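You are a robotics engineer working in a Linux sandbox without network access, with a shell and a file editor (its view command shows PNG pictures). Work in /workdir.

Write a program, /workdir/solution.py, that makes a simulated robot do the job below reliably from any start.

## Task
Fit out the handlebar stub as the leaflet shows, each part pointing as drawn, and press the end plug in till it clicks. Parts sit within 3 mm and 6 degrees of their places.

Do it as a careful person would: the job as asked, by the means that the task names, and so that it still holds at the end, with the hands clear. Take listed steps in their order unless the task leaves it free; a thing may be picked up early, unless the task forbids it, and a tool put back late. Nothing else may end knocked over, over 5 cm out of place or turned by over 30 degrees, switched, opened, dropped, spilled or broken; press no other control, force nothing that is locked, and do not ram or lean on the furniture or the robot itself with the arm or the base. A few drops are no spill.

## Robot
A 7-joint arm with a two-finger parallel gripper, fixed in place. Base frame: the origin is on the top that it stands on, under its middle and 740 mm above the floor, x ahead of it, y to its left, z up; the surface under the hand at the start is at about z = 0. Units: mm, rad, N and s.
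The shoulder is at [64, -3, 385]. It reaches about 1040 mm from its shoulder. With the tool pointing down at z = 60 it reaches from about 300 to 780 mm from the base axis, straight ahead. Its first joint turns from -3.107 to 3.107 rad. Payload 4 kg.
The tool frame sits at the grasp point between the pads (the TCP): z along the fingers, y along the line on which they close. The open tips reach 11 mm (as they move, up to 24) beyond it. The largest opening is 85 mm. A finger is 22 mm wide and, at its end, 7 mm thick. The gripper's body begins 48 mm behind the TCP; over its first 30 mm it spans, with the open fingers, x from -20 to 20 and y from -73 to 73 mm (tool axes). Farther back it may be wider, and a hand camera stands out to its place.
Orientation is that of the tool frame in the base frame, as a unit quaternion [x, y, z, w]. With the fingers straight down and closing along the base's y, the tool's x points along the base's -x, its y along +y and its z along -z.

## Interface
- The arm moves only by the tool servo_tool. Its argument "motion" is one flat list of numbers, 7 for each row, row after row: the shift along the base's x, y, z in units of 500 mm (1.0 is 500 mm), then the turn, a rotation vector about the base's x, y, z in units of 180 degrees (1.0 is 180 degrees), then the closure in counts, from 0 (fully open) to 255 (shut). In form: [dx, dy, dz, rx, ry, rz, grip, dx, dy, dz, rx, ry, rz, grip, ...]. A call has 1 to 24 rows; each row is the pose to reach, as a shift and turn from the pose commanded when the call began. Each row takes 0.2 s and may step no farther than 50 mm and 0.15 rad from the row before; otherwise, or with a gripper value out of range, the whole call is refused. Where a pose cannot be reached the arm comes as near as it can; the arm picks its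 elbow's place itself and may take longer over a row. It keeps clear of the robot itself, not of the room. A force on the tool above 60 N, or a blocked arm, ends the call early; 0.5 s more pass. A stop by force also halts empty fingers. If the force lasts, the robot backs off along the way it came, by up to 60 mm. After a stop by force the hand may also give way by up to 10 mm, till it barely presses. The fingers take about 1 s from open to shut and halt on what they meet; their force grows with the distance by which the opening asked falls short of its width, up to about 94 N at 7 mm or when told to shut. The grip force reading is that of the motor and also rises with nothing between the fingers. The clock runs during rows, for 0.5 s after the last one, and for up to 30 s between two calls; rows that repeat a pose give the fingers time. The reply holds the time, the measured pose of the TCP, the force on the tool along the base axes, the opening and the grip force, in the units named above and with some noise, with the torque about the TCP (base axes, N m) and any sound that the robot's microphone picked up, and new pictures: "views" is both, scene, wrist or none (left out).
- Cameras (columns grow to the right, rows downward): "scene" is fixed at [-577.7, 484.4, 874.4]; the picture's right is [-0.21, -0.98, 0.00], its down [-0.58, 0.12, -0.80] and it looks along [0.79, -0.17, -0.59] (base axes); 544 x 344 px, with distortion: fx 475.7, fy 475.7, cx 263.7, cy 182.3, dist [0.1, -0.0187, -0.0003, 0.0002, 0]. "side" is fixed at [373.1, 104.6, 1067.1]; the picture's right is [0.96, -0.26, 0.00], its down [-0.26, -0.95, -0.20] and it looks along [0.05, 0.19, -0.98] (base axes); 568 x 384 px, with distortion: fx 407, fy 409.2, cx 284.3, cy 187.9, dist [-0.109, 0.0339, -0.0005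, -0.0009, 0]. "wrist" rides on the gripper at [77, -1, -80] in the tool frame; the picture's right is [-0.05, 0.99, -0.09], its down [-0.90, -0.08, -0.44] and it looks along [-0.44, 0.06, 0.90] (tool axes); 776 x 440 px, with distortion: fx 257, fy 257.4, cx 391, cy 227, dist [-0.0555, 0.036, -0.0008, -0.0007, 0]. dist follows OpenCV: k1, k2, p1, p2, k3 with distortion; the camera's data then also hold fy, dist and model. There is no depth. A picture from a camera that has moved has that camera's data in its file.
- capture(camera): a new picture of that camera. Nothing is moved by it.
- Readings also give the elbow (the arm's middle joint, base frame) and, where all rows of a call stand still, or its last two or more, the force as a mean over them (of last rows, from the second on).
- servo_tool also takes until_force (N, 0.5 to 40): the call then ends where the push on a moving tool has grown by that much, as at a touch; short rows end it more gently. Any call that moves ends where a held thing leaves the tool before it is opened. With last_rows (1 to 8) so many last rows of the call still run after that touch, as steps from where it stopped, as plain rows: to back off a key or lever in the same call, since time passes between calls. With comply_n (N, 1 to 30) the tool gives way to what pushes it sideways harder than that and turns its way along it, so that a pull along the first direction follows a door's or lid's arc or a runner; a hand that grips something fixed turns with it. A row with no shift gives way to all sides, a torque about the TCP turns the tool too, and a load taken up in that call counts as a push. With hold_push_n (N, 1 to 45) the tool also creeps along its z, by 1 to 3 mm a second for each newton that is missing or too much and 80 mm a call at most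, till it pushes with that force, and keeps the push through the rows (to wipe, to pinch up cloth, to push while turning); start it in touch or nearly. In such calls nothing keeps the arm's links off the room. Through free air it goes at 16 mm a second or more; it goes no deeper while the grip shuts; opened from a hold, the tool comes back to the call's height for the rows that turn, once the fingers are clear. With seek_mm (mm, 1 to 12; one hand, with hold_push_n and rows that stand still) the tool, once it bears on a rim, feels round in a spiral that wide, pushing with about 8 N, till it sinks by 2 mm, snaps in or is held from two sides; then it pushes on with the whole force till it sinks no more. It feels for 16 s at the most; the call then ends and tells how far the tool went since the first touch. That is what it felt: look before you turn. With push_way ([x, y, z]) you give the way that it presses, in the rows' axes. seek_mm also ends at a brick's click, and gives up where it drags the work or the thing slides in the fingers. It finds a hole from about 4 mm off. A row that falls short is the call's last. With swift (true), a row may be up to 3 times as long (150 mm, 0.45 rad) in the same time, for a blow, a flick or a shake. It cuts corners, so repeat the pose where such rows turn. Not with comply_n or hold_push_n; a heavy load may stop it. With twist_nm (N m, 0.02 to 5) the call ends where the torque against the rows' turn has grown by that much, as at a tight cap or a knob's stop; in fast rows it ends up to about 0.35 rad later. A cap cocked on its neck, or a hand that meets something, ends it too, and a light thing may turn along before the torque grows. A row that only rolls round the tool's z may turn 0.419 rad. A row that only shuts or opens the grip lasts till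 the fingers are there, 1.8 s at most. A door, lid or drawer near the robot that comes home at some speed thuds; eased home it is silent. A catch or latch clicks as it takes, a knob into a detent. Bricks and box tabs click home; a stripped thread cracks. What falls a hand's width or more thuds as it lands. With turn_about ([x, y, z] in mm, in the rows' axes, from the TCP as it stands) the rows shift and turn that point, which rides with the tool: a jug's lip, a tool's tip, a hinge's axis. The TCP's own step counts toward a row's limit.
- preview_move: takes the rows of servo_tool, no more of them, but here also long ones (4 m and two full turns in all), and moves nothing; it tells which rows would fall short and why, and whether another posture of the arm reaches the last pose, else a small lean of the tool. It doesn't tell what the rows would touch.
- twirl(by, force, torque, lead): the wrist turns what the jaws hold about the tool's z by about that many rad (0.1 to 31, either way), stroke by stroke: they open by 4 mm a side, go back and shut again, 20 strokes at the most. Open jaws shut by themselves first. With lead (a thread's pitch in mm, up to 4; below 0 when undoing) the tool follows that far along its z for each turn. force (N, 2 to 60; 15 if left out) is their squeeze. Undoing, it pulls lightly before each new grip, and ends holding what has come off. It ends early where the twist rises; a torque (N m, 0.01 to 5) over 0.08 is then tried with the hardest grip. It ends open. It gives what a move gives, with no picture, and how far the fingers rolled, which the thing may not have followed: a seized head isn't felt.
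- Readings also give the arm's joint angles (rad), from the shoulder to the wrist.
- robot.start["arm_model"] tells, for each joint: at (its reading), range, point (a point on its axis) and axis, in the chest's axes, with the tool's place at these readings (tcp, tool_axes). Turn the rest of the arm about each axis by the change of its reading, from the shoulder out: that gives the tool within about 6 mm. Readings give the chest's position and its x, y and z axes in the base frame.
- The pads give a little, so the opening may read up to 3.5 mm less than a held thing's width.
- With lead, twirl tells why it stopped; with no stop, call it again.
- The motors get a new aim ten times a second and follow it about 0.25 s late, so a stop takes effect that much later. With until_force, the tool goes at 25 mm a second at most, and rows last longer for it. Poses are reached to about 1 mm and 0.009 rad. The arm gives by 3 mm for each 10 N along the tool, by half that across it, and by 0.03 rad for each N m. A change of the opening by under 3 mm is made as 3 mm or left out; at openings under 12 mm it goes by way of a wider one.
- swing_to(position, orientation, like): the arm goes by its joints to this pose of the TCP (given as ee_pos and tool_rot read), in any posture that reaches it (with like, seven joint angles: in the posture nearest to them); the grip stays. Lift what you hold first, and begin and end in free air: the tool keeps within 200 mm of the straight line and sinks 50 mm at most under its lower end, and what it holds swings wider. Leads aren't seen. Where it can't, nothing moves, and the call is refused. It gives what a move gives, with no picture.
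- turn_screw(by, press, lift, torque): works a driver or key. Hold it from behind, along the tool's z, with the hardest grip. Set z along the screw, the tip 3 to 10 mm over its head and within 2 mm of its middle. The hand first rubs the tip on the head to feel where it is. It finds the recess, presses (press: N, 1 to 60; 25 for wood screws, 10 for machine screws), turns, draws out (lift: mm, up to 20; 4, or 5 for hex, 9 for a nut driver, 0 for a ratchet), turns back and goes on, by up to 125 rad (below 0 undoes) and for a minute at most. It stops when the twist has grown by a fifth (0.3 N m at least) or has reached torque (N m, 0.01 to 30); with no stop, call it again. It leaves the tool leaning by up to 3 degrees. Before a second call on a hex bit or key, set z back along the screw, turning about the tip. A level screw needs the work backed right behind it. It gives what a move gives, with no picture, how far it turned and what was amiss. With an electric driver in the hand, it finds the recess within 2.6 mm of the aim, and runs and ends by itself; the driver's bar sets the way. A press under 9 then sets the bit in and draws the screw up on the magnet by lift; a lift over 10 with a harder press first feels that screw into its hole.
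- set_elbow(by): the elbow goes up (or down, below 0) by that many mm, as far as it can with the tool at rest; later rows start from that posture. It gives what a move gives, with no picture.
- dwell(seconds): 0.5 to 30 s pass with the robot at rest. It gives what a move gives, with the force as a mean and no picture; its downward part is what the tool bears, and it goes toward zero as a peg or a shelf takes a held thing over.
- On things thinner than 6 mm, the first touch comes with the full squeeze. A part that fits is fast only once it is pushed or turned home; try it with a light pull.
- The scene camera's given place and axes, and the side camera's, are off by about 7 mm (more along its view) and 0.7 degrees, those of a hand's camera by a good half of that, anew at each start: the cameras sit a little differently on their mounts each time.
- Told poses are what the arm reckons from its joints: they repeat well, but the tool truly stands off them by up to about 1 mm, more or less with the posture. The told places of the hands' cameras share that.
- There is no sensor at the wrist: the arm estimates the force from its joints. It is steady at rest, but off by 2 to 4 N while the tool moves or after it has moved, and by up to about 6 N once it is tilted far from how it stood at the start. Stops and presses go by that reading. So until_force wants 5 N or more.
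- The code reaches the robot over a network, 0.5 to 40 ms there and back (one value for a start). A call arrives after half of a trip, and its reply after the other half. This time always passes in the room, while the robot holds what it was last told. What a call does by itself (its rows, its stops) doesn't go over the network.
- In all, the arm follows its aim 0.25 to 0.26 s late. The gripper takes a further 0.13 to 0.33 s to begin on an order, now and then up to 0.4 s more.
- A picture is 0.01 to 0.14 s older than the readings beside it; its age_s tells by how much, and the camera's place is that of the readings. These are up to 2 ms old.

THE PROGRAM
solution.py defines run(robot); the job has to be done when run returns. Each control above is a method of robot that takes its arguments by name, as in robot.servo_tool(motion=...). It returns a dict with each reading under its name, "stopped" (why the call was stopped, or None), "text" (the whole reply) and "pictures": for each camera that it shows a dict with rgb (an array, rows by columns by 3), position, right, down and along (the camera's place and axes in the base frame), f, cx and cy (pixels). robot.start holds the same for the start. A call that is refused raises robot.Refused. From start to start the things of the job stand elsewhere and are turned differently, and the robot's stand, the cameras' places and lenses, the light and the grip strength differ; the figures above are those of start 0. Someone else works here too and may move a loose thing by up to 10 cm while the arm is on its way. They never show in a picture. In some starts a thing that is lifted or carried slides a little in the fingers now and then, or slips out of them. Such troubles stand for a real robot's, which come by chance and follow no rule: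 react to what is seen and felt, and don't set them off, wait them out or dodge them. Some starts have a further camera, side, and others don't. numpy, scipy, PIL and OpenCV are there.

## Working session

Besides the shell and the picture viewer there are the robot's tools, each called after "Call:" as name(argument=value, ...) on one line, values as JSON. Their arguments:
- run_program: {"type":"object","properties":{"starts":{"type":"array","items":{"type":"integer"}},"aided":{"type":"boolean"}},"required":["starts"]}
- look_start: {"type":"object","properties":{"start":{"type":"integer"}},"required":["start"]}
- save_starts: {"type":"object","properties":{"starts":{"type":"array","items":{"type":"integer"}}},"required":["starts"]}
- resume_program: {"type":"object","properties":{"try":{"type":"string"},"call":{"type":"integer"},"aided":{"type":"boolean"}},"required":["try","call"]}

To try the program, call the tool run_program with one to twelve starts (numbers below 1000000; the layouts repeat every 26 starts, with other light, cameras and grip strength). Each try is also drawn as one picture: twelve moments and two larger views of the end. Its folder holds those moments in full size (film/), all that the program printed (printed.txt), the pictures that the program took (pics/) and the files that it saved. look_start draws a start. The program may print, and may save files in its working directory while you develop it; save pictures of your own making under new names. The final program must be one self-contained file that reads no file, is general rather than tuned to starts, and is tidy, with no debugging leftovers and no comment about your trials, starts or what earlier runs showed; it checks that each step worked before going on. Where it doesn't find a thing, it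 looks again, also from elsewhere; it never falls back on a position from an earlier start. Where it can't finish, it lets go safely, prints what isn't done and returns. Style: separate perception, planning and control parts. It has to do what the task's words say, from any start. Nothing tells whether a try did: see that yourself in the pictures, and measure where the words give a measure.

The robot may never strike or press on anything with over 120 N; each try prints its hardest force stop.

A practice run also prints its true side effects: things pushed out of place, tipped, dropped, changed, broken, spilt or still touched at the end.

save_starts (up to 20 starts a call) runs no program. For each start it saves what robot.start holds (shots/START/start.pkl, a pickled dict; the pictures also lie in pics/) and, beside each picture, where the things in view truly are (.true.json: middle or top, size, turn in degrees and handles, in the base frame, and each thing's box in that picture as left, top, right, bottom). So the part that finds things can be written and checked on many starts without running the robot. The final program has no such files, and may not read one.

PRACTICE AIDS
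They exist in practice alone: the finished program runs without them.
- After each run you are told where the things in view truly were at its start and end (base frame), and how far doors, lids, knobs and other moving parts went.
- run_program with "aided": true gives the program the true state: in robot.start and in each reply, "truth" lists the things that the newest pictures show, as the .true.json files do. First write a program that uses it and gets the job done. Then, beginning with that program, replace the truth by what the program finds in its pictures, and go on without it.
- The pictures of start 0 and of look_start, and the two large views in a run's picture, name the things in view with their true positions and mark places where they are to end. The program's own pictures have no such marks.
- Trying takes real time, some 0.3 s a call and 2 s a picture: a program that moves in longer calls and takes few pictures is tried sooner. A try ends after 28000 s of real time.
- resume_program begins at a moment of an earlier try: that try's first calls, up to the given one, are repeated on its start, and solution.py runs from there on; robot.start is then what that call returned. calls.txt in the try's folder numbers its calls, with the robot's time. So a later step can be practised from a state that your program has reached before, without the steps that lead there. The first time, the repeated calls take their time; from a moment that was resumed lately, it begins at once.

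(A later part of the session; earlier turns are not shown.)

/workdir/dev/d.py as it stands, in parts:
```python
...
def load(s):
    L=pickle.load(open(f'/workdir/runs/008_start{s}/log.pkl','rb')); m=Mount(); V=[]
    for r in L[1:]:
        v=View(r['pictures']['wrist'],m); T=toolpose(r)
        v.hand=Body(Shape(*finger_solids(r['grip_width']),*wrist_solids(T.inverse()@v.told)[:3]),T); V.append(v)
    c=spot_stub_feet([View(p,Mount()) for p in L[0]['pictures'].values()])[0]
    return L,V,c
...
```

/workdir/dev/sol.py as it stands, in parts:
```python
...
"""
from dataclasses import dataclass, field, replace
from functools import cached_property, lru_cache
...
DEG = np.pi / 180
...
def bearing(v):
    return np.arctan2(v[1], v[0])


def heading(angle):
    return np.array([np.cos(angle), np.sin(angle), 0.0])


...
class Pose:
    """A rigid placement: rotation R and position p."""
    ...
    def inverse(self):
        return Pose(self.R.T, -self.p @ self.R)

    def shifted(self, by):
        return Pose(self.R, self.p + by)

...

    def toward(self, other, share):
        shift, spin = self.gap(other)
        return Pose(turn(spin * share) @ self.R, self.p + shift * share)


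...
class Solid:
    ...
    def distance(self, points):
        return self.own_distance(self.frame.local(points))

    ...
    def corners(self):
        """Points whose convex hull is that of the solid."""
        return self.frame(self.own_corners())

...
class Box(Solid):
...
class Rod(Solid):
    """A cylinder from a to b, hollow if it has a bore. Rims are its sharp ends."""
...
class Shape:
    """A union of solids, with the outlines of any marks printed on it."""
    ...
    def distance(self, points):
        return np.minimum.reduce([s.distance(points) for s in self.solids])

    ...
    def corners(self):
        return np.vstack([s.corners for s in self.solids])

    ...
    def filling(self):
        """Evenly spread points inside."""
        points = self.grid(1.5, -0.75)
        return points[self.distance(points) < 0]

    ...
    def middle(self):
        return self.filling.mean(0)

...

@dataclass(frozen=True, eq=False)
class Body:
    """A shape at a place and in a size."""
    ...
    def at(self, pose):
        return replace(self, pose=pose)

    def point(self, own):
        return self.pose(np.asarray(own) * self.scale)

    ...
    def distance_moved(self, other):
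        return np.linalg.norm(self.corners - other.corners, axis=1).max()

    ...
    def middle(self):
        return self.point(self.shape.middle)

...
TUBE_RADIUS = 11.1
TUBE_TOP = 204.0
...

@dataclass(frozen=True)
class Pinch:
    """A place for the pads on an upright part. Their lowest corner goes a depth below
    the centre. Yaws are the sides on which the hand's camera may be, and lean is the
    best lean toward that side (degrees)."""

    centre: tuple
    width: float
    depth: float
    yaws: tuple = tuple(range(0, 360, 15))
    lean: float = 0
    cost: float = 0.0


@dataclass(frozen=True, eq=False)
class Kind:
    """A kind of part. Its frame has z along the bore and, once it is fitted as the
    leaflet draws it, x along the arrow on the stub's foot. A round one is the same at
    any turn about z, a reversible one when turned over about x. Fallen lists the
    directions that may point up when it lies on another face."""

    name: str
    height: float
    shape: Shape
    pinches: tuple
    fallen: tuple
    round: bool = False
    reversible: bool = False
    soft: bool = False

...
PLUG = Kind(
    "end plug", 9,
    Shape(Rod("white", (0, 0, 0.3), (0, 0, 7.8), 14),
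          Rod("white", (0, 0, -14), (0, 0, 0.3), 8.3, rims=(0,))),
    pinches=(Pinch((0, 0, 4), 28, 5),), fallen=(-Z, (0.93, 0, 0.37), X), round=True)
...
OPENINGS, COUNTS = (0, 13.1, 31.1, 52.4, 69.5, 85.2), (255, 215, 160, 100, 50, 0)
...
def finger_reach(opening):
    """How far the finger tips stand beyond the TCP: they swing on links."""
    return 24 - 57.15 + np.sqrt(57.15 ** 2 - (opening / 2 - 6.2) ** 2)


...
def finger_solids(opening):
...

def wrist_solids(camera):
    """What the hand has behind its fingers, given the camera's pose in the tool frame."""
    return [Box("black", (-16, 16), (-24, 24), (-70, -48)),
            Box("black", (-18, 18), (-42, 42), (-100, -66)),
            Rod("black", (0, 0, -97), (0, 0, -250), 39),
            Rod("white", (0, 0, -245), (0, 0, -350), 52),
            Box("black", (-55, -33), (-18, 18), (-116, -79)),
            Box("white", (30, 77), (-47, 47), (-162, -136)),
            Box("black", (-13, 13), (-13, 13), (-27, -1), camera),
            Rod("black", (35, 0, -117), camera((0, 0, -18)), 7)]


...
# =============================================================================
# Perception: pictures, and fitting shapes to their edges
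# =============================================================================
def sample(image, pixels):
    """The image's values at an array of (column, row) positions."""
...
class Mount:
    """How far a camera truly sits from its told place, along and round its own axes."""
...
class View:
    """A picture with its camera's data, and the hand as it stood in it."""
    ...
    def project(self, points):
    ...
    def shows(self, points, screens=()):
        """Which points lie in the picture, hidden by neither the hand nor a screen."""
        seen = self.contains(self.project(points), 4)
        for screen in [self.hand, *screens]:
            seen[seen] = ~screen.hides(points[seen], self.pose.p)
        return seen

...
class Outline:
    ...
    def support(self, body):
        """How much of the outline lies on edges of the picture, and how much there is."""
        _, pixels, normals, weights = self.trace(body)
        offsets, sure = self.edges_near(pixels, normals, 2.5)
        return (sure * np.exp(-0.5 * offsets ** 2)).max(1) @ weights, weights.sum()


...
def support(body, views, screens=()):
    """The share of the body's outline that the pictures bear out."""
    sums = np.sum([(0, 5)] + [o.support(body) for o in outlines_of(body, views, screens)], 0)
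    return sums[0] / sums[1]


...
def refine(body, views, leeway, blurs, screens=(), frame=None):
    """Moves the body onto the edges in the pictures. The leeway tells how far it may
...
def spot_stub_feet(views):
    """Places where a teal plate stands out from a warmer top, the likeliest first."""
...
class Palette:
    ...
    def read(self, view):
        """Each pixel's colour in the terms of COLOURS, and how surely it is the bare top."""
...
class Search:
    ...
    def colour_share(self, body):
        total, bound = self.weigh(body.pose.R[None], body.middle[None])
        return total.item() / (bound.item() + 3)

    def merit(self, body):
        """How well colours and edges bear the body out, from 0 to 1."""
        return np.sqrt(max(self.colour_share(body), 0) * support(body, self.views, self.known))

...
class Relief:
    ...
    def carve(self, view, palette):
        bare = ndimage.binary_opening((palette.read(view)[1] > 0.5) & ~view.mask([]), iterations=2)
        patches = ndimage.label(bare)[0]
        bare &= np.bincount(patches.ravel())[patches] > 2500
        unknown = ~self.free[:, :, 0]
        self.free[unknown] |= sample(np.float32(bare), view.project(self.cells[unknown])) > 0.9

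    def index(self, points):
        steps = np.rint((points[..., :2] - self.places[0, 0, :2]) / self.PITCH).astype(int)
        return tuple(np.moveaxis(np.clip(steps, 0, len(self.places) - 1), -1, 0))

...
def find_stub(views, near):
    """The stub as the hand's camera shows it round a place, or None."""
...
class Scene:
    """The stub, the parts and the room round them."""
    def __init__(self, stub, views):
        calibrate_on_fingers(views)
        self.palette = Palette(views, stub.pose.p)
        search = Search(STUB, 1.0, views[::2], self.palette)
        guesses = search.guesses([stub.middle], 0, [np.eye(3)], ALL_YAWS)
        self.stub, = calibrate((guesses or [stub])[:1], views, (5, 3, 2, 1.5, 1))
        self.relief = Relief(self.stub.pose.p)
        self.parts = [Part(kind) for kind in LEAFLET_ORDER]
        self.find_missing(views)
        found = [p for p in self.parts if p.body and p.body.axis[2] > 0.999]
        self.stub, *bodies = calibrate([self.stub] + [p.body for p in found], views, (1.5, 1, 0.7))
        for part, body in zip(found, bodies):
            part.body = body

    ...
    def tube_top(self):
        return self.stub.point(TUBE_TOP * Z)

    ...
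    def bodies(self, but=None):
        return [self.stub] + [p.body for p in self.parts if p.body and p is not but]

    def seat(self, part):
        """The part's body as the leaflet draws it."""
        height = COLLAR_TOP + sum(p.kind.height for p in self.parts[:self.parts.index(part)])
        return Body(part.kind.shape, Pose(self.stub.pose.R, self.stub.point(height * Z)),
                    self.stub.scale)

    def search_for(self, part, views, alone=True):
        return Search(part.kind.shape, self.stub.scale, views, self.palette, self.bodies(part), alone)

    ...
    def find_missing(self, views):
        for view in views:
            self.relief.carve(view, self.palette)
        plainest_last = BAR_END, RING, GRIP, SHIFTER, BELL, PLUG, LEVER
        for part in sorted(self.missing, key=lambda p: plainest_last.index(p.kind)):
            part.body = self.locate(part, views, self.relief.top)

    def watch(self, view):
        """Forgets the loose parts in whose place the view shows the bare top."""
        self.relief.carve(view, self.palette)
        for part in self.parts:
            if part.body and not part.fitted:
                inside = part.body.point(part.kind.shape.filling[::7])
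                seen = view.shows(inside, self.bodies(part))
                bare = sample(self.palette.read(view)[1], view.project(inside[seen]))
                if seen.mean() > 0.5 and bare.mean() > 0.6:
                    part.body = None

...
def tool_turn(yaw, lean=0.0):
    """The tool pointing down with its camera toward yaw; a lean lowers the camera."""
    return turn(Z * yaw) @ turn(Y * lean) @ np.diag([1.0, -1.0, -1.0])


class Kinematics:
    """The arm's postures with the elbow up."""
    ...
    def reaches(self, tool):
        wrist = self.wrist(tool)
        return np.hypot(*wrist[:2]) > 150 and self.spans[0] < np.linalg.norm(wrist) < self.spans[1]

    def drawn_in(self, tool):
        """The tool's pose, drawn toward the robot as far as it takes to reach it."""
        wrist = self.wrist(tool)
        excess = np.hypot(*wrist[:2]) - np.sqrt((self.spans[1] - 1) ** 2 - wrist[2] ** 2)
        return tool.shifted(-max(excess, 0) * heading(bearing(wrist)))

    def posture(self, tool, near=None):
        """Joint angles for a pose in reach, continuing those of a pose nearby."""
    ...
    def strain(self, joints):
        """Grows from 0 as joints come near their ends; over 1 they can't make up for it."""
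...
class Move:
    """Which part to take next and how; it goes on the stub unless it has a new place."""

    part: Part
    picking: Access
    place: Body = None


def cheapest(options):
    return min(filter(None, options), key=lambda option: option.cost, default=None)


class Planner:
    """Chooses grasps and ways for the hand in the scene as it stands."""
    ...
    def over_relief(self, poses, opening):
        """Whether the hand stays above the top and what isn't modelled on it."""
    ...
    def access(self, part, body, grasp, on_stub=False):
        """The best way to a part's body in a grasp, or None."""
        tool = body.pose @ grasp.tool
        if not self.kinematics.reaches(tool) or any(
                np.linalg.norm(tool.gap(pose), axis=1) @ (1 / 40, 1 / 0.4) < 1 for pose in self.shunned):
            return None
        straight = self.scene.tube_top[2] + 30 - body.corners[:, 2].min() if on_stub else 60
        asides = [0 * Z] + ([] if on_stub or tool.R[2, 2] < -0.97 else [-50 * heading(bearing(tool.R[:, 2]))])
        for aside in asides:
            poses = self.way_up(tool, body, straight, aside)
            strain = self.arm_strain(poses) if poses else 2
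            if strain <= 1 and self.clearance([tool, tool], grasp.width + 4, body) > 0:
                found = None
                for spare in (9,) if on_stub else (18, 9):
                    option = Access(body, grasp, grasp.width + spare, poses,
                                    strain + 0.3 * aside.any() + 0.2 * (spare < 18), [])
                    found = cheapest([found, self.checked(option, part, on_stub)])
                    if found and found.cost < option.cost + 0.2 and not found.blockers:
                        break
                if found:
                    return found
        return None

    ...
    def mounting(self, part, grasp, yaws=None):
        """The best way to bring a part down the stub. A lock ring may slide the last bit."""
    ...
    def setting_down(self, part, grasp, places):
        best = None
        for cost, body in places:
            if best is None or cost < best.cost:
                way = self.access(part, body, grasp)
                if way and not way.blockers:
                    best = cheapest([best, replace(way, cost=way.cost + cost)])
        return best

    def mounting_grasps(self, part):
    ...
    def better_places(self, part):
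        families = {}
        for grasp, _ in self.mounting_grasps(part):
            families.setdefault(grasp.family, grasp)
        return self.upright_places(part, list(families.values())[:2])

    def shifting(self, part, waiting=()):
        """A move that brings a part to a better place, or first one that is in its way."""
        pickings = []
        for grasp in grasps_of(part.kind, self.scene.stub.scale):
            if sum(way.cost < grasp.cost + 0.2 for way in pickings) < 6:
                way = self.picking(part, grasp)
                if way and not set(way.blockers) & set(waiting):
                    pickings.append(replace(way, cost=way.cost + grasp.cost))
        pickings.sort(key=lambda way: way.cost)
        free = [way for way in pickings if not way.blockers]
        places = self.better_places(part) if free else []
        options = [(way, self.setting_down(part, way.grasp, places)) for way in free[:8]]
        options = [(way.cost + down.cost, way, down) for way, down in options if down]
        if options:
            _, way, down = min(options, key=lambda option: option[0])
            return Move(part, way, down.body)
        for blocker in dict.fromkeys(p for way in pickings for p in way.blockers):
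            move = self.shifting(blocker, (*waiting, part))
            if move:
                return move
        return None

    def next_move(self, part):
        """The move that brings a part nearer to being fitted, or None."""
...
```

```bash
cd /workdir && python - <<'E'
import re
def sub(f,a,b):
    s=open(f).read(); assert s.count(a)==1,(f,a,s.count(a)); open(f,'w').write(s.replace(a,b))
sub('src/a_geometry.py','dataclass, field, replace','dataclass, replace')
sub('src/a_geometry.py','''    def toward(self, other, share):''','''    def distance(self, other, lever):
        """How far apart the poses are, with a turn counted at the end of a lever."""
        return np.linalg.norm(self.gap(other), axis=1) @ (1, lever)

    def toward(self, other, share):''')
s=open('src/b_models.py').read()
i=s.index('def wrist_solids')
s=s[:i]+'''PALM = (Box("black", (-16, 16), (-24, 24), (-70, -48)),
        Box("black", (-18, 18), (-42, 42), (-100, -66)),
        Rod("black", (0, 0, -97), (0, 0, -250), 39))


def hand_in_sight(tool, opening):
    """What the hand's camera sees of the hand."""
    return Body(Shape(*finger_solids(opening), *PALM), tool)


class Hand:
    """The gripper with its camera, whose pose is given, in the tool frame."""

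    def __init__(self, camera):
        self.wrist = Shape(*PALM,
                           Rod("white", (0, 0, -245), (0, 0, -350), 52),
                           Box("black", (-55, -33), (-18, 18), (-116, -79)),
                           Box("white", (30, 77), (-47, 47), (-162, -136)),
                           Box("black", (-13, 13), (-13, 13), (-27, -1), camera),
                           Rod("black", (35, 0, -117), camera((0, 0, -18)), 7))

    @lru_cache(64)
    def pieces(self, opening):
        """Pads, links and wrist, each with the distance that it keeps from things."""
        fingers = finger_solids(opening)
        pads = fingers[0], fingers[len(fingers) // 2]
        return ((Shape(*pads), 1), (Shape(*[s for s in fingers if s not in pads]), 3),
                (self.wrist, 6))
'''
s=s.replace('''

@dataclass(frozen=True)
class Pinch''','''TUBE_END = Shape(Rod("steel", (0, 0, 170), (0, 0, TUBE_TOP), TUBE_RADIUS, 9.2, rims=(1,)))


@dataclass(frozen=True)
class Pinch''')
open('src/b_models.py','w').write(s)

sub('src/h_plan.py','''    cost: float
    blockers: list

''','''    cost: float
    blockers: list

    def stretch(self, start, end):
        """The poses on the way from one height of the tool to another."""
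        x, y, z = np.transpose([pose.p for pose in self.poses])
        passed = sorted(z[(z - start) * (z - end) < 0], reverse=bool(end < start))
        return [Pose(self.poses[0].R, (np.interp(h, z, x), np.interp(h, z, y), h))
                for h in (*passed, end)]

    def ending_at(self, tool):
        return replace(self, poses=[tool.shifted(pose.p - self.poses[0].p) for pose in self.poses])

    def passing(self, tool):
        on_way, = self.stretch(tool.p[2], tool.p[2])
        return self.ending_at(tool.shifted(self.poses[0].p - on_way.p))

''')
sub('src/h_plan.py','''    """Which part to take next and how; it goes on the stub unless it has a new place."""

    part: Part
    picking: Access
    place: Body = None
''','''    """Which part to take next, how to take it and how to put it on the stub or the top."""

    part: Part
    picking: Access
    placing: Access
    to_stub: bool
''')
sub('src/h_plan.py','return Move(part, way, down.body)','return Move(part, way, down, to_stub=False)')
sub('src/h_plan.py','''        best = None
        for grasp, way in options:
            cost = grasp.cost + way.cost
            if not way.blockers and (best is None or cost < best.cost):
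                picking = self.picking(part, grasp)
                if picking and not picking.blockers:
                    best = cheapest([best, replace(picking, cost=picking.cost + cost)])
        return Move(part, best) if best else self.shifting(part) if options else None''','''        best, least = None, np.inf
        for grasp, way in options:
            cost = grasp.cost + way.cost
            if not way.blockers and cost < least:
                picking = self.picking(part, grasp)
                if picking and not picking.blockers and cost + picking.cost < least:
                    best, least = Move(part, picking, way, to_stub=True), cost + picking.cost
        return best or (self.shifting(part) if options else None)''')
sub('src/h_plan.py','''        if not self.kinematics.reaches(tool) or any(
                np.linalg.norm(tool.gap(pose), axis=1) @ (1 / 40, 1 / 0.4) < 1 for pose in self.shunned):''','''        if not self.kinematics.reaches(tool) or any(tool.distance(p, 100) < 40 for p in self.shunned):''')

s=open('src/f_scene.py').read()
i=s.index('    def watch(')
s=s[:i]+'''    def forget(self, part):
        self.lost_at.append(np.append(part.body.middle[:2], self.level))
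        part.body, part.fitted = None, False

    def watch(self, view):
        """Forgets the loose parts in whose place the view shows the bare top."""
        self.relief.carve(view, self.palette)
        for part in self.parts:
            if part.body and not part.fitted:
                inside = part.body.point(part.kind.shape.filling[::7])
                seen = view.shows(inside, self.bodies(part))
                bare = sample(self.palette.read(view)[1], view.project(inside[seen]))
                if seen.mean() > 0.5 and bare.mean() > 0.6:
                    self.forget(part)

    def sharpen(self, part, view, frame, leeway):
        """Fits a part anew. The leeway is how far it is off along and round the frame's
        axes unless something has moved it. Tells whether it was found."""
        search = self.search_for(part, [view], alone=False)
        still, moved = (refine(part.body, [view], np.multiply(leeway, gain), blurs, search.known, frame)
                        for gain, blurs in ((1, (2, 1.2, 0.8)), (10, (9, 6, 4, 2.5, 1.5, 1, 0.8))))
        body = search.best([moved], max(search.merit(still) + 0.05, 0.3)) or search.best([still], 0.3)
        part.body = body or part.body
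        return body is not None

    def tube_offset(self, view):
        """How far the tube's end seems to stand off its place from the arm's posture."""
        end = replace(self.stub, shape=TUBE_END)
        seen = refine(end, [view], (0.3, 0.3, 0.3, 0, 0, 0), (2.5, 1.5, 1), self.bodies()[1:])
        return seen.pose.p - end.pose.p
'''
s=s.replace('''        self.find_missing(views)
        found =''','''        self.lost_at = []
        self.find_missing(views)
        found =''')
open('src/f_scene.py','w').write(s)
E
cat > src/m_control.py <<'E'


# =============================================================================
# Control
# =============================================================================

class Setback(Exception):
    """A step didn't work; it may be tried again."""


class Hindered(Setback):
    """The arm didn't get where it was sent."""


class Arm:
    """Moves the arm and the fingers, and takes the pictures."""

    def __init__(self, robot):
        self.robot, self.reading = robot, robot.start
        self.kinematics, self.mount = Kinematics(robot.start), Mount()
        self.aim, self.asked_opening = self.pose, OPENINGS[-1]
        self.gripping = False
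        self.heard = ""

    @property
    def pose(self):
        return Pose(Rotation.from_quat(self.reading["tool_rot"]).as_matrix(),
                    self.reading["ee_pos"])

    @property
    def height(self):
        return self.reading["ee_pos"][2]

    @property
    def opening(self):
        return self.reading["grip_width"]

    @property
    def squeezes(self):
        return self.reading["grip_force"] > 2.5 and self.opening > self.asked_opening + 0.5

    def call(self, control, aim, **arguments):
        """Runs a control that ends at the aim. Tells whether it got there."""
        try:
            self.reading = getattr(self.robot, control)(**arguments)
        except self.robot.Refused as refusal:
            raise Hindered(f"a move was refused ({refusal})") from None
        self.heard += str(self.reading.get("heard", ""))
        arrived = not self.reading["stopped"] and self.pose.distance(aim, 60) < 3
        self.aim = aim if arrived else self.pose
        if self.gripping and not self.squeezes:
            self.gripping = False
            raise Setback("it slipped out of the fingers")
        return arrived

    def servo(self, rows, views="none", **options):
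        closure = round(np.interp(self.asked_opening, OPENINGS, COUNTS))
        motion = [[*shift / 500, *spin / np.pi, closure] for shift, spin in map(self.aim.gap, rows)]
        return self.call("servo_tool", rows[-1], motion=np.ravel(motion).tolist(), views=views,
                         **options)

    def trace(self, poses, step, **options):
        """Goes through the poses in straight lines. Tells whether nothing stopped it."""
        rows = []
        for a, b in zip([self.aim, *poses], poses):
            count = int(a.distance(b, 250) / step) + 1
            rows += [a.toward(b, (i + 1) / count) for i in range(count)]
        return all(self.servo(rows[i:i + 24], **options) for i in range(0, len(rows), 24))

    def move(self, poses, step=25):
        if not (self.trace(poses, step) or not self.reading["stopped"] and self.trace(poses[-1:], 10)):
            raise Hindered("the arm didn't reach a pose")

    def feel(self, poses, force=10, step=4):
        """Goes slowly through the poses. Tells whether it ended early at a touch."""
        for _ in range(5):
            if self.trace(poses, step, until_force=force):
                return False
            before, poses = self.pose, poses[-1:]
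            if self.trace(poses, step, until_force=force):
                return False
            if self.pose.distance(before, 0) < 3:
                break
        return True

    def swing(self, tool):
        joints = np.clip(self.kinematics.posture(tool), *(self.kinematics.limits + (0.02, -0.02)).T)
        arrived = self.call("swing_to", tool, position=tool.p.tolist(), like=joints.tolist(),
                            orientation=Rotation.from_matrix(tool.R).as_quat().tolist())
        if self.reading["stopped"] or self.pose.distance(tool, 60) > 12:
            raise Hindered("a swing didn't reach its end")
        if not arrived:
            self.move([tool], 5)

    def spread(self, opening):
        self.gripping, self.asked_opening = False, opening
        self.servo([self.aim] * 3)

    def grip(self, width):
        """Shuts the fingers on a thing of this width. Tells whether they hold it."""
        self.spread(width - 6.5)
        self.gripping = self.squeezes and self.opening < width + 4
        return self.gripping

    def press(self, force, rows, **options):
        """Pushes straight down with the force, from where the tool stands."""
        self.servo([self.aim] * rows, hold_push_n=force, push_way=[0, 0, -1], **options)
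        self.aim = self.pose

    def look(self):
        self.servo([self.aim], views="wrist")
        return View(self.reading["pictures"]["wrist"], self.mount,
                    hand_in_sight(self.pose, self.opening))
E
cat > src/p_job.py <<'E'


# =============================================================================
# The job
# =============================================================================

ON_TOP = (1.5, 1.5, 0.1, 0, 0, 2 * DEG)
IN_HAND = (0.15, 0.15, 0.1, 0.05 * DEG, 0.1 * DEG, 0.2 * DEG)
ON_STUB = (0.15, 0.15, 0.3, 0, 0, 2 * DEG)


class Job:
    """Fits the parts one after the other, checking each step."""

    def __init__(self, robot):
        self.arm = Arm(robot)
        self.scene = self.hand = None
        self.way = None
        self.held = self.grasp = None
        self.shunned = []

    @property
    def planner(self):
        return Planner(self.scene, self.hand, self.arm.kinematics, self.shunned)

    # Looking round

    def views_from(self, poses):
        views = []
        for pose in poses:
            try:
                self.arm.swing(pose)
                views.append(self.arm.look())
            except Hindered:
                continue
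        return views

    def survey(self):
        arm, kinematics = self.arm, self.arm.kinematics
        spots = spot_stub_feet([View(p, Mount()) for p in arm.reading["pictures"].values()])
        ahead = [520 * heading(bearing(arm.pose.p) + a * DEG) for a in (0, -35, 35, -70, 70)]
        for place in [*spots[:3], *ahead]:
            views = self.views_from(viewpoints(kinematics, place, FIRST_LOOKS))
            stub = find_stub(views, place) if views else None
            if stub:
                views = self.views_from(viewpoints(kinematics, stub.pose.p, SURVEY)) or views
                self.scene = Scene(stub, views)
                self.hand = Hand(views[0].hand.pose.inverse() @ views[0].pose)
                return
        raise Setback("the stub wasn't found")

    def look_round(self, place):
        planner = self.planner
        poses = [pose for pose in viewpoints(self.arm.kinematics, place, SEARCH)
                 if planner.over_relief([pose.shifted(-40 * Z)], self.arm.opening)]
        views = self.views_from(poses)
        if views:
            self.scene.find_missing(views)

    def look_for(self, part):
        """Looks for what has left its place, and farther round if the part isn't known."""
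        scene = self.scene
        while scene.lost_at:
            place = scene.lost_at.pop()
            if scene.missing:
                self.look_round(place)
        for offset in [0 * Z] + [230 * heading(a * DEG) for a in range(0, 360, 60)]:
            if part.body is None:
                self.look_round(scene.stub.pose.p + offset)
        if part.body is None:
            raise Setback("it wasn't found")

    # Moving along a planned way

    def enter(self, way):
        self.way = way
        self.arm.swing(way.poses[-1])

    def stretch_to(self, rise):
        return self.way.stretch(self.arm.height, self.way.poses[0].p[2] + rise)

    def withdraw(self):
        if self.way:
            way = self.way.passing(self.arm.pose)
            self.arm.move(way.stretch(self.arm.height, way.poses[-1].p[2]), 15)
            self.way = None

    # Taking, carrying and letting go

    def take(self, part, way):
        arm, scene = self.arm, self.scene
        part.body = way.body
        self.enter(way)
        arm.spread(way.opening)
        for rise in (200, 100, 40, 0):
            if rise >= 100:
                arm.move(self.stretch_to(rise))
            elif arm.feel(self.stretch_to(rise)) and arm.height > self.way.poses[0].p[2] + 2.5:
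                raise Hindered("the hand met something on its way down")
            view = arm.look()
            if rise >= 100:
                scene.watch(view)
            if part.body and not scene.sharpen(part, view, Pose(p=part.body.middle), ON_TOP):
                scene.forget(part)
            if scene.lost_at or part.body.distance_moved(way.body) > 7:
                raise Setback("things aren't where they were")
            self.way = way.ending_at(part.body.pose @ way.grasp.tool)
        if arm.pose.distance(self.way.poses[0], 0) > 2:
            arm.feel(self.way.poses[:1])
        if not arm.grip(way.grasp.width):
            arm.spread(way.opening)
            raise Hindered("the fingers didn't get hold of it")
        across = arm.pose.R[:, 1]
        centred = part.body.pose.shifted(across * (across @ (arm.pose.p - self.way.poses[0].p)))
        self.held, self.grasp = part, replace(way.grasp, tool=centred.inverse() @ arm.pose)
        self.withdraw()

    def track_held(self):
        self.held.body = self.held.body.at(self.arm.pose @ self.grasp.tool.inverse())

    def check_held(self):
        """Looks how the part sits in the fingers."""
        view = self.arm.look()
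        self.track_held()
        if not self.scene.sharpen(self.held, view, self.arm.pose @ Pose(p=14 * Z), IN_HAND):
            raise Setback("it has shifted too far in the fingers")
        self.grasp = replace(self.grasp, tool=self.held.body.pose.inverse() @ self.arm.pose)
        return view

    def let_go(self):
        self.track_held()
        self.held = None
        self.arm.spread(self.way.opening)

    def set_down(self, way=None):
        if way is None:
            planner = self.planner
            way = planner.setting_down(self.held, self.grasp, planner.better_places(self.held))
        self.enter(way)
        self.check_held()
        self.way = way.ending_at(way.body.pose @ self.grasp.tool)
        self.arm.move(self.stretch_to(100))
        self.arm.feel(self.stretch_to(3))
        self.arm.feel(self.stretch_to(-2), 6, 0.5)
        self.let_go()
        self.withdraw()

    # Fitting

    def sink_to(self, height, force=10, step=4):
        return self.arm.feel([self.arm.aim.shifted((height - self.arm.aim.p[2]) * Z)], force, step)

    def line_up(self, way):
        """Holds the part just over the tube. Returns the tool's height as they meet."""
        arm, scene, part = self.arm, self.scene, self.held
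        self.enter(way)
        for gap in (35, 5):
            rim = scene.tube_top[2] - way.body.corners[:, 2].min()
            arm.move(self.stretch_to(rim + gap), 12)
            offset = scene.tube_offset(self.check_held())
            if self.grasp.tool.distance(way.grasp.tool, 100) > 6:
                way = self.planner.mounting(part, self.grasp, [bearing(scene.stub.pose.R.T @ way.body.pose.R[:, 0])])
                if way is None or way.blockers:
                    raise Setback("it has shifted too far in the fingers")
            self.way = way.ending_at((way.body.pose @ self.grasp.tool).shifted(offset))
        rim = scene.tube_top[2] - way.body.corners[:, 2].min()
        arm.move(self.stretch_to(rim + 4), 3)
        return self.way.poses[0].p[2] + rim

    def mount(self, way):
        arm, part = self.arm, self.held
        rim = self.line_up(way)
        end = self.way.poses[0].p[2]
        if self.sink_to(rim - 7, 9, 0.8) and arm.height > rim - 3.5:
            arm.press(8, 3, seek_mm=4)
            if arm.height > rim - 3.5:
                raise Setback("it didn't go onto the tube")
        if part.kind is PLUG:
            self.sink_to(end + 2, 15, 1)
        else:
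            if arm.height > end + 4 and self.sink_to(end + 3, 12) and arm.height > end + 6:
                raise Setback("it stuck on the tube")
            self.sink_to(end - 2, 6, 0.5)
        self.let_go()
        part.body, part.fitted = self.scene.seat(part), True
        self.withdraw()
        self.scene.sharpen(part, arm.look(), Pose(p=part.body.pose.p), ON_STUB)

    def press_plug(self, plug):
        arm = self.arm
        top = self.scene.seat(plug).point(8 * Z)
        tool = Pose(tool_turn(bearing(arm.pose.R[:, 0])), top + finger_reach(0) * Z)
        arm.move([tool.shifted(30 * Z)], 12)
        arm.spread(0)
        arm.look()
        self.sink_to(tool.p[2] - 3, 10, 1)
        arm.press(45, 10)
        arm.move([tool.shifted(40 * Z)], 12)
        arm.spread(85)
        arm.look()

    def advance(self, part):
        self.look_for(part)
        move = self.planner.next_move(part)
        if move is None:
            raise Setback("the hand has no way to it")
        self.take(move.part, move.picking)
        if move.to_stub:
            self.mount(move.placing)
        else:
            self.set_down(move.placing)

    def recover(self):
        if self.held and not self.arm.gripping:
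            self.track_held()
            self.scene.forget(self.held)
            self.held = None
        self.withdraw()
        if self.held:
            self.set_down()

    def run(self):
        self.survey()
        for part in self.scene.parts:
            for _ in range(6):
                try:
                    self.recover()
                    if part.fitted:
                        break
                    self.advance(part)
                except Setback as setback:
                    print(f"{part.kind.name}: {setback}")
                    if isinstance(setback, Hindered) and self.way:
                        self.shunned.append(self.way.poses[0])
            else:
                return
        self.press_plug(self.scene.parts[-1])


def run(robot):
    Job(robot).run()
E
cat > src/z_debug.py <<'E'


# ---- dev only ----
import pickle as _pk, time as _tm, traceback as _tb
_LOG=[]; _REC=[]
def _log(*a): _LOG.append(' '.join(str(x) for x in a))
def _r(x,n=1): return np.round(np.asarray(x,float),n).tolist()
class _Proxy:
    def __init__(s,robot):
        s._r=robot; s.Refused=robot.Refused; s.start=robot.start; _REC.append(('start',{},s._strip(robot.start))); s.n=0
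    def _strip(s,r):
        r=dict(r); r['pictures']={k:dict(p,rgb=cv2.imencode('.png',np.ascontiguousarray(p['rgb']),[cv2.IMWRITE_PNG_COMPRESSION,1])[1]) for k,p in r.get('pictures',{}).items()}; return r
    def __getattr__(s,name):
        def f(**k):
            try: r=getattr(s._r,name)(**k)
            except s.Refused as e: _REC.append((name,k,str(e))); _log('      REFUSED',name,e); raise
            s.n+=1
            _REC.append((name,k,s._strip(r)))
            o={a:b for a,b in k.items() if a not in('motion','views','position','orientation','like','push_way')}
            m=k.get('motion'); st=r['stopped']
            _log(f"      #{s.n} {r['time_s']:.0f}s {name[:5]}",(f"{len(m)//7}r {_r(np.array(m[-7:-4])*500)}" if m else ''),*o.values(),'->',_r(r['ee_pos']),'F',_r(r['wrist_force'],0),'w',r['grip_width'],r['grip_force'],'PIC' if r.get('pictures') else '',r.get('heard',''),('touch' if 'as much as was asked' in st else st) if st else '','SHORT' if 'reach' in r['text'] else '',r.get('the tool went since the first touch',''))
            return r
        return f
def _wrap(cls,name,before=None,after=None):
    g=getattr(cls,name)
    def f(self,*a,**k):
        c=before(self,*a,**k) if before else None
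        t=_tm.process_time(); r=g(self,*a,**k)
        if after: after(self,r,c,_tm.process_time()-t,*a,**k)
        return r
    setattr(cls,name,f)
def _b(b): return None if b is None else f"{_r(b.pose.p)} yaw {bearing(b.pose.R[:,0])/DEG:.1f} up {_r(b.pose.R[2],2)}"
def _acc(a): g=a.grasp; return f"[{g.family and (g.family[0].centre,)+g.family[1:]} open {a.opening:.0f} n{len(a.poses)} c{a.cost:.2f} at {_r(a.body.pose.p,0)}]"
def _sh(self,r,b0,t,part,view,frame,*a,**k):
    S=self.search_for(part,[view],alone=False); b=part.body; d,s=b0.pose.gap(b.pose)
    _log('    sharpen',part.kind.name,r,'d',_r(d@frame.R),'rot',_r(s@frame.R/DEG),f'col {S.colour_share(b):.2f} sup {support(b,[view],S.known):.2f} {t:.1f}s')
    _SHOTS.append((len(_REC)-1,view,b0,b,S.known))
_SHOTS=[]
_wrap(Scene,'sharpen',lambda s,p,*a,**k:p.body,_sh)
_wrap(Scene,'tube_offset',None,lambda s,r,c,t,*a:_log('    tube',_r(r,2)))
_wrap(Scene,'forget',lambda s,p:_log('    forget',p.kind.name))
_wrap(Scene,'locate',None,lambda s,r,c,t,p,v,*a:_log('    locate',p.kind.name,_b(r),r and round(s.search_for(p,v).merit(r),2),f'{t:.1f}s'))
_wrap(Scene,'__init__',None,lambda s,r,c,t,st,v:_log('scene',_b(s.stub),round(s.stub.scale,3),'top',_r(s.tube_top[2]),'mount',_r(v[0].mount.error[:3]),f'{t:.0f}s'))
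_wrap(Planner,'next_move',None,lambda s,r,c,t,p:_log('PLAN',p.kind.name,r and (r.part.kind.name,'stub' if r.to_stub else 'SHIFT',_acc(r.picking),_acc(r.placing)),f'{t:.1f}s'))
_wrap(Job,'line_up',None,lambda s,r,c,t,*a:_log('    rim',_r(r),'end',_r(s.way.poses[0].p)))
_print=print
def print(*a): _log('!!',*a); _print(*a)
_run=run
def run(robot):
    try: _run(_Proxy(robot))
    except Exception: print(_tb.format_exc()[-900:])
    finally:
        if not getattr(robot,'replay',False):
            open('log.txt','w').write('\n'.join(_LOG)+'\n'); _pk.dump(_REC,open('rec.pkl','wb'))
E
cat > build.sh <<'E'
#!/bin/bash
cd /workdir; cat src/[a-z]_*.py > dev/sol.py; cat src/[a-y]_*.py > dev/final.py
if [ "$1" = final ]; then cp dev/final.py solution.py; else cp dev/sol.py solution.py; fi
E
python - <<'E'
def sub(f,a,b):
    s=open(f).read(); assert s.count(a)==1,(f,a,s.count(a)); open(f,'w').write(s.replace(a,b))
sub('/workdir/src/h_plan.py','''@dataclass(frozen=True, eq=False)
class Grasp:''','''# Looks at a place: the camera's side (degrees from the far one), how far out and how high.
FIRST_LOOKS = ((150, 100, 400), (90, 60, 400))
SURVEY = ((150, 160, 345), (120, 15, 300), (90, 160, 345), (30, 160, 345), (0, 15, 300),
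          (-30, 160, 345), (-90, 160, 345), (-120, 15, 300), (-150, 160, 345))
SEARCH = ((135, 70, 330), (45, 70, 330), (-45, 70, 330), (-135, 70, 330))


def viewpoints(kinematics, place, looks):
    """The tool's poses for those of the looks that the arm can take."""
    poses = []
    for side, out, height in looks:
        yaw = bearing(place - kinematics.shoulder) + side * DEG
        tool = Pose(tool_turn(yaw, -out / 16 * DEG), place + out * heading(yaw) + height * Z)
        poses.append(kinematics.drawn_in(tool))
    return [p for p in poses if kinematics.reaches(p) and kinematics.strain(kinematics.posture(p)) < 1]


@dataclass(frozen=True, eq=False)
class Grasp:''')
s=open('/workdir/dev/d.py').read()
s=s.replace("Body(Shape(*finger_solids(r['grip_width']),*wrist_solids(T.inverse()@v.told)[:3]),T)","hand_in_sight(T,r['grip_width'])")
open('/workdir/dev/d.py','w').write(s)
E
cat > dev/ed.py <<'E'
def sub(f,a,b):
    f='/workdir/src/'+f; s=open(f).read(); assert s.count(a)==1,(f,a,s.count(a)); open(f,'w').write(s.replace(a,b))
def between(f,a,b,new):
    f='/workdir/src/'+f; s=open(f).read(); assert s.count(a)==1,(f,a,s.count(a)); i=s.index(a); j=s.index(b,i+1) if b else len(s); open(f,'w').write(s[:i]+new+s[j:])
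E
./build.sh && python -c "import solution" && df -h /workdir | tail -1
```

```text
/dev/vda        252G  2.0G   80G   3% /
```

Call:
run_program(starts=[5])

```text
start 5: the program ran to its end; ended at 104 s after 39 calls; force stops 0; side effects: none; picture: runs/009_start5/film.png
truly, at the start (base frame, mm): gear shifter middle [704.0, 291.0, 2.0], turned 104.0 degrees; brake lever middle [350.0, 326.0, 49.0], turned -14.0 degrees; brass bell middle [618.0, 208.0, 15.0], turned 166.0 degrees; lock ring middle [486.0, 313.0, 0.0], turned -165.0 degrees; rubber grip middle [175.0, 218.0, 44.0], turned -99.0 degrees; lock ring middle [566.0, 267.0, 0.0], turned 56.0 degrees; blue bar end middle [326.0, 68.0, 7.0], turned 14.0 degrees; end plug middle [509.0, 363.0, 7.0], turned -23.0 degrees; brass thumb nut middle [55.0, 263.0, 100.0], turned -2.0 degrees; clamping flange middle [55.0, 263.0, 88.0], turned -2.0 degrees; felt wheel middle [55.0, 263.0, 75.0], turned -2.0 degrees
truly, at the end (base frame, mm): gear shifter middle [670.0, 226.0, 2.0], turned 94.0 degrees; brake lever middle [350.0, 326.0, 49.0], turned -14.0 degrees; brass bell middle [618.0, 208.0, 15.0], turned 166.0 degrees; lock ring middle [486.0, 313.0, 0.0], turned -165.0 degrees; rubber grip middle [175.0, 218.0, 44.0], turned -99.0 degrees; lock ring middle [566.0, 267.0, 0.0], turned 56.0 degrees; blue bar end middle [326.0, 68.0, 7.0], turned 14.0 degrees; end plug middle [509.0, 363.0, 7.0], turned -23.0 degrees
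gear shifter: things aren't where they were
gear shifter: the hand has no way to it
gear shifter: the hand has no way to it
gear shifter: the hand has no way to it
gear shifter: the hand has no way to it
gear shifter: the hand has no way to it
```

```bash
cd /workdir && cut -c1-200 runs/009_start5/log.txt | sed -n '20,60p'
```

```text
cut: runs/009_start5/log.txt: No such file or directory
```

```bash
cd /workdir && ls -R runs/009_start5 | head -50 | tr '\n' ' '; ls; cat runs/009_start5/printed.txt
```

```text
runs/009_start5: calls.txt film film.png pics printed.txt solution.py  runs/009_start5/film: 00_0s.png 01_7s.png 02_19s.png 03_26s.png 04_33s.png 05_39s.png 06_64s.png 07_69s.png 08_85s.png 09_91s.png 10_103s.png 11_104s.png  runs/009_start5/pics: 000_scene.json 000_scene.png 000_side.json 000_side.png 000_wrist.json 000_wrist.png 002_wrist.json 002_wrist.png 005_wrist.json 005_wrist.png 008_wrist.json 008_wrist.png 010_wrist.json 010_wrist.png 013_wrist.json 013_wrist.png 015_wrist.json 015_wrist.png 018_wrist.json 018_wrist.png 020_wrist.json 020_wrist.png 023_wrist.json 023_wrist.png 025_wrist.json 025_wrist.png 028_wrist.json build.sh
dev
pics
runs
shots
solution.py
src
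start0
v
gear shifter: things aren't where they were
gear shifter: the hand has no way to it
gear shifter: the hand has no way to it
gear shifter: the hand has no way to it
gear shifter: the hand has no way to it
gear shifter: the hand has no way to it
```

```bash
cd /workdir && python - <<'E'
import sys; sys.path.insert(0,'dev')
from ed import *
sub('z_debug.py',"if not getattr(robot,'replay',False):","if type(robot).__name__!='Replay':")
E
cat > dev/rp.py <<'E'
"""offline replay of a recorded try"""
import sys,glob,pickle,importlib.util; sys.path.insert(0,'/workdir/dev')
import numpy as np, cv2
from u import mont,show
def rundir(r):
    return sorted(glob.glob(f'/workdir/runs/*_start{r}'))[-1] if str(r).isdigit() else '/workdir/runs/'+r
def module(path):
    sp=importlib.util.spec_from_file_location('m'+str(abs(hash(path))),path); m=importlib.util.module_from_spec(sp); sys.modules[sp.name]=m; sp.loader.exec_module(m); return m
def full(r):
    r=dict(r); r['pictures']={k:dict(p,rgb=cv2.imdecode(p['rgb'],1)) for k,p in r['pictures'].items()}; return r
class End(BaseException): pass
class Replay:
    class Refused(Exception): pass
    def __init__(s,rec,upto): s.rec=rec; s.i=0; s.upto=upto; s.start=full(rec[0][2])
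    def __getattr__(s,name):
        def f(**k):
            s.i+=1
            if s.i>s.upto or s.i>=len(s.rec): raise End
            n,kk,r=s.rec[s.i]; assert n==name,(s.i,n,name)
            if isinstance(r,str): raise s.Refused(r)
            return full(r)
        return f
def replay(r,upto=1e9,new=False):
    d=rundir(r); M=module('/workdir/dev/sol.py' if new else d+'/solution.py'); rec=pickle.load(open(d+'/rec.pkl','rb'))
    job=M.Job(M._Proxy(Replay(rec,upto)))
    try: job.run()
    except End: pass
    return M,job
E
./build.sh
```

```text
(no output)
```

Call:
run_program(starts=[5,0])

```text
start 5: the program ran to its end; ended at 81 s after 36 calls; force stops 0; side effects: stub shifter is still touched; picture: runs/010_start5/film.png
truly, at the start (base frame, mm): gear shifter middle [704.0, 291.0, 2.0], turned 104.0 degrees; brake lever middle [350.0, 326.0, 49.0], turned -14.0 degrees; brass bell middle [618.0, 208.0, 15.0], turned 166.0 degrees; lock ring middle [486.0, 313.0, 0.0], turned -165.0 degrees; rubber grip middle [175.0, 218.0, 44.0], turned -99.0 degrees; lock ring middle [566.0, 267.0, 0.0], turned 56.0 degrees; blue bar end middle [326.0, 68.0, 7.0], turned 14.0 degrees; end plug middle [509.0, 363.0, 7.0], turned -23.0 degrees; brass thumb nut middle [55.0, 263.0, 100.0], turned -2.0 degrees; clamping flange middle [55.0, 263.0, 88.0], turned -2.0 degrees; felt wheel middle [55.0, 263.0, 75.0], turned -2.0 degrees
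truly, at the end (base frame, mm): gear shifter middle [700.0, 290.0, 280.0], turned 104.0 degrees; brake lever middle [350.0, 326.0, 49.0], turned -14.0 degrees; brass bell middle [618.0, 208.0, 15.0], turned 166.0 degrees; lock ring middle [486.0, 313.0, 0.0], turned -165.0 degrees; rubber grip middle [175.0, 218.0, 44.0], turned -99.0 degrees; lock ring middle [566.0, 267.0, 0.0], turned 56.0 degrees; blue bar end middle [326.0, 68.0, 7.0], turned 14.0 degrees; end plug middle [509.0, 363.0, 7.0], turned -23.0 degrees; handlebar leaflet middle [488.0, 564.0, 133.0], turned -2.0 degrees
gear shifter: a move was refused (it found no way there; nothing moved)
Traceback (most recent call last):
  File "solution.py", line 1921, in run
    try: _run(_Proxy(robot))
         ~~~~^^^^^^^^^^^^^^^
  File "solution.py", line 1871, in run
    Job(robot).run()
    ~~~~~~~~~~~~~~^^
  File "solution.py", line 1857, in run
    self.recover()
    ~~~~~~~~~~~~^^
  File "solution.py", line 1850, in recover
    self.set_down()
    ~~~~~~~~~~~~~^^
  File "solution.py", line 1769, in set_down
    self.enter(way)
    ~~~~~~~~~~^^^^^
  File "solution.py", line 1707, in enter
    self.arm.swing(way.poses[-1])
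                   ^^^^^^^^^
AttributeError: 'NoneType' object has no attribute 'poses'

start 0: the program ran to its end; ended at 332 s after 131 calls; force stops 0; side effects: none; picture: runs/010_start0/film.png
truly, at the start (base frame, mm): gear shifter middle [436.0, 219.0, 7.0], turned 64.0 degrees; brake lever middle [479.0, 441.0, 50.0], turned -68.0 degrees; brass bell middle [288.0, 412.0, 19.0], turned -139.0 degrees; lock ring middle [657.0, 321.0, 5.0], turned -64.0 degrees; rubber grip middle [143.0, 333.0, 45.0], turned 31.0 degrees; lock ring middle [538.0, 163.0, 5.0], turned 38.0 degrees; blue bar end middle [617.0, 238.0, 11.0], turned 12.0 degrees; end plug middle [382.0, 394.0, 11.0], turned -112.0 degrees; brass thumb nut middle [83.0, 282.0, 110.0], turned 6.0 degrees; clamping flange middle [83.0, 282.0, 97.0], turned 6.0 degrees; felt wheel middle [83.0, 282.0, 83.0], turned 6.0 degrees; worn wheel middle [83.0, 282.0, 65.0], turned 6.0 degrees; arbor shaft middle [83.0, 282.0, 62.0], turned 6.0 degrees
truly, at the end (base frame, mm): gear shifter middle [382.0, 144.0, 7.0], turned 60.0 degrees; brake lever middle [479.0, 441.0, 50.0], turned -68.0 degrees; brass bell middle [288.0, 412.0, 19.0], turned -139.0 degrees; lock ring middle [657.0, 321.0, 5.0], turned -64.0 degrees; rubber grip middle [143.0, 333.0, 45.0], turned 31.0 degrees; lock ring middle [538.0, 163.0, 5.0], turned 38.0 degrees; blue bar end middle [617.0, 238.0, 11.0], turned 12.0 degrees; end plug middle [382.0, 394.0, 11.0], turned -112.0 degrees; clamping flange middle [83.0, 282.0, 52.0], turned 6.0 degrees; worn wheel middle [83.0, 282.0, 65.0], turned 6.0 degrees; felt wheel middle [83.0, 282.0, 83.0], turned 6.0 degrees; clamping flange middle [83.0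, 282.0, 97.0], turned 6.0 degrees; brass thumb nut middle [83.0, 282.0, 110.0], turned 6.0 degrees
gear shifter: a move was refused (it found no way there; nothing moved)
gear shifter: things aren't where they were
gear shifter: things aren't where they were
gear shifter: things aren't where they were
gear shifter: things aren't where they were
gear shifter: things aren't where they were
```

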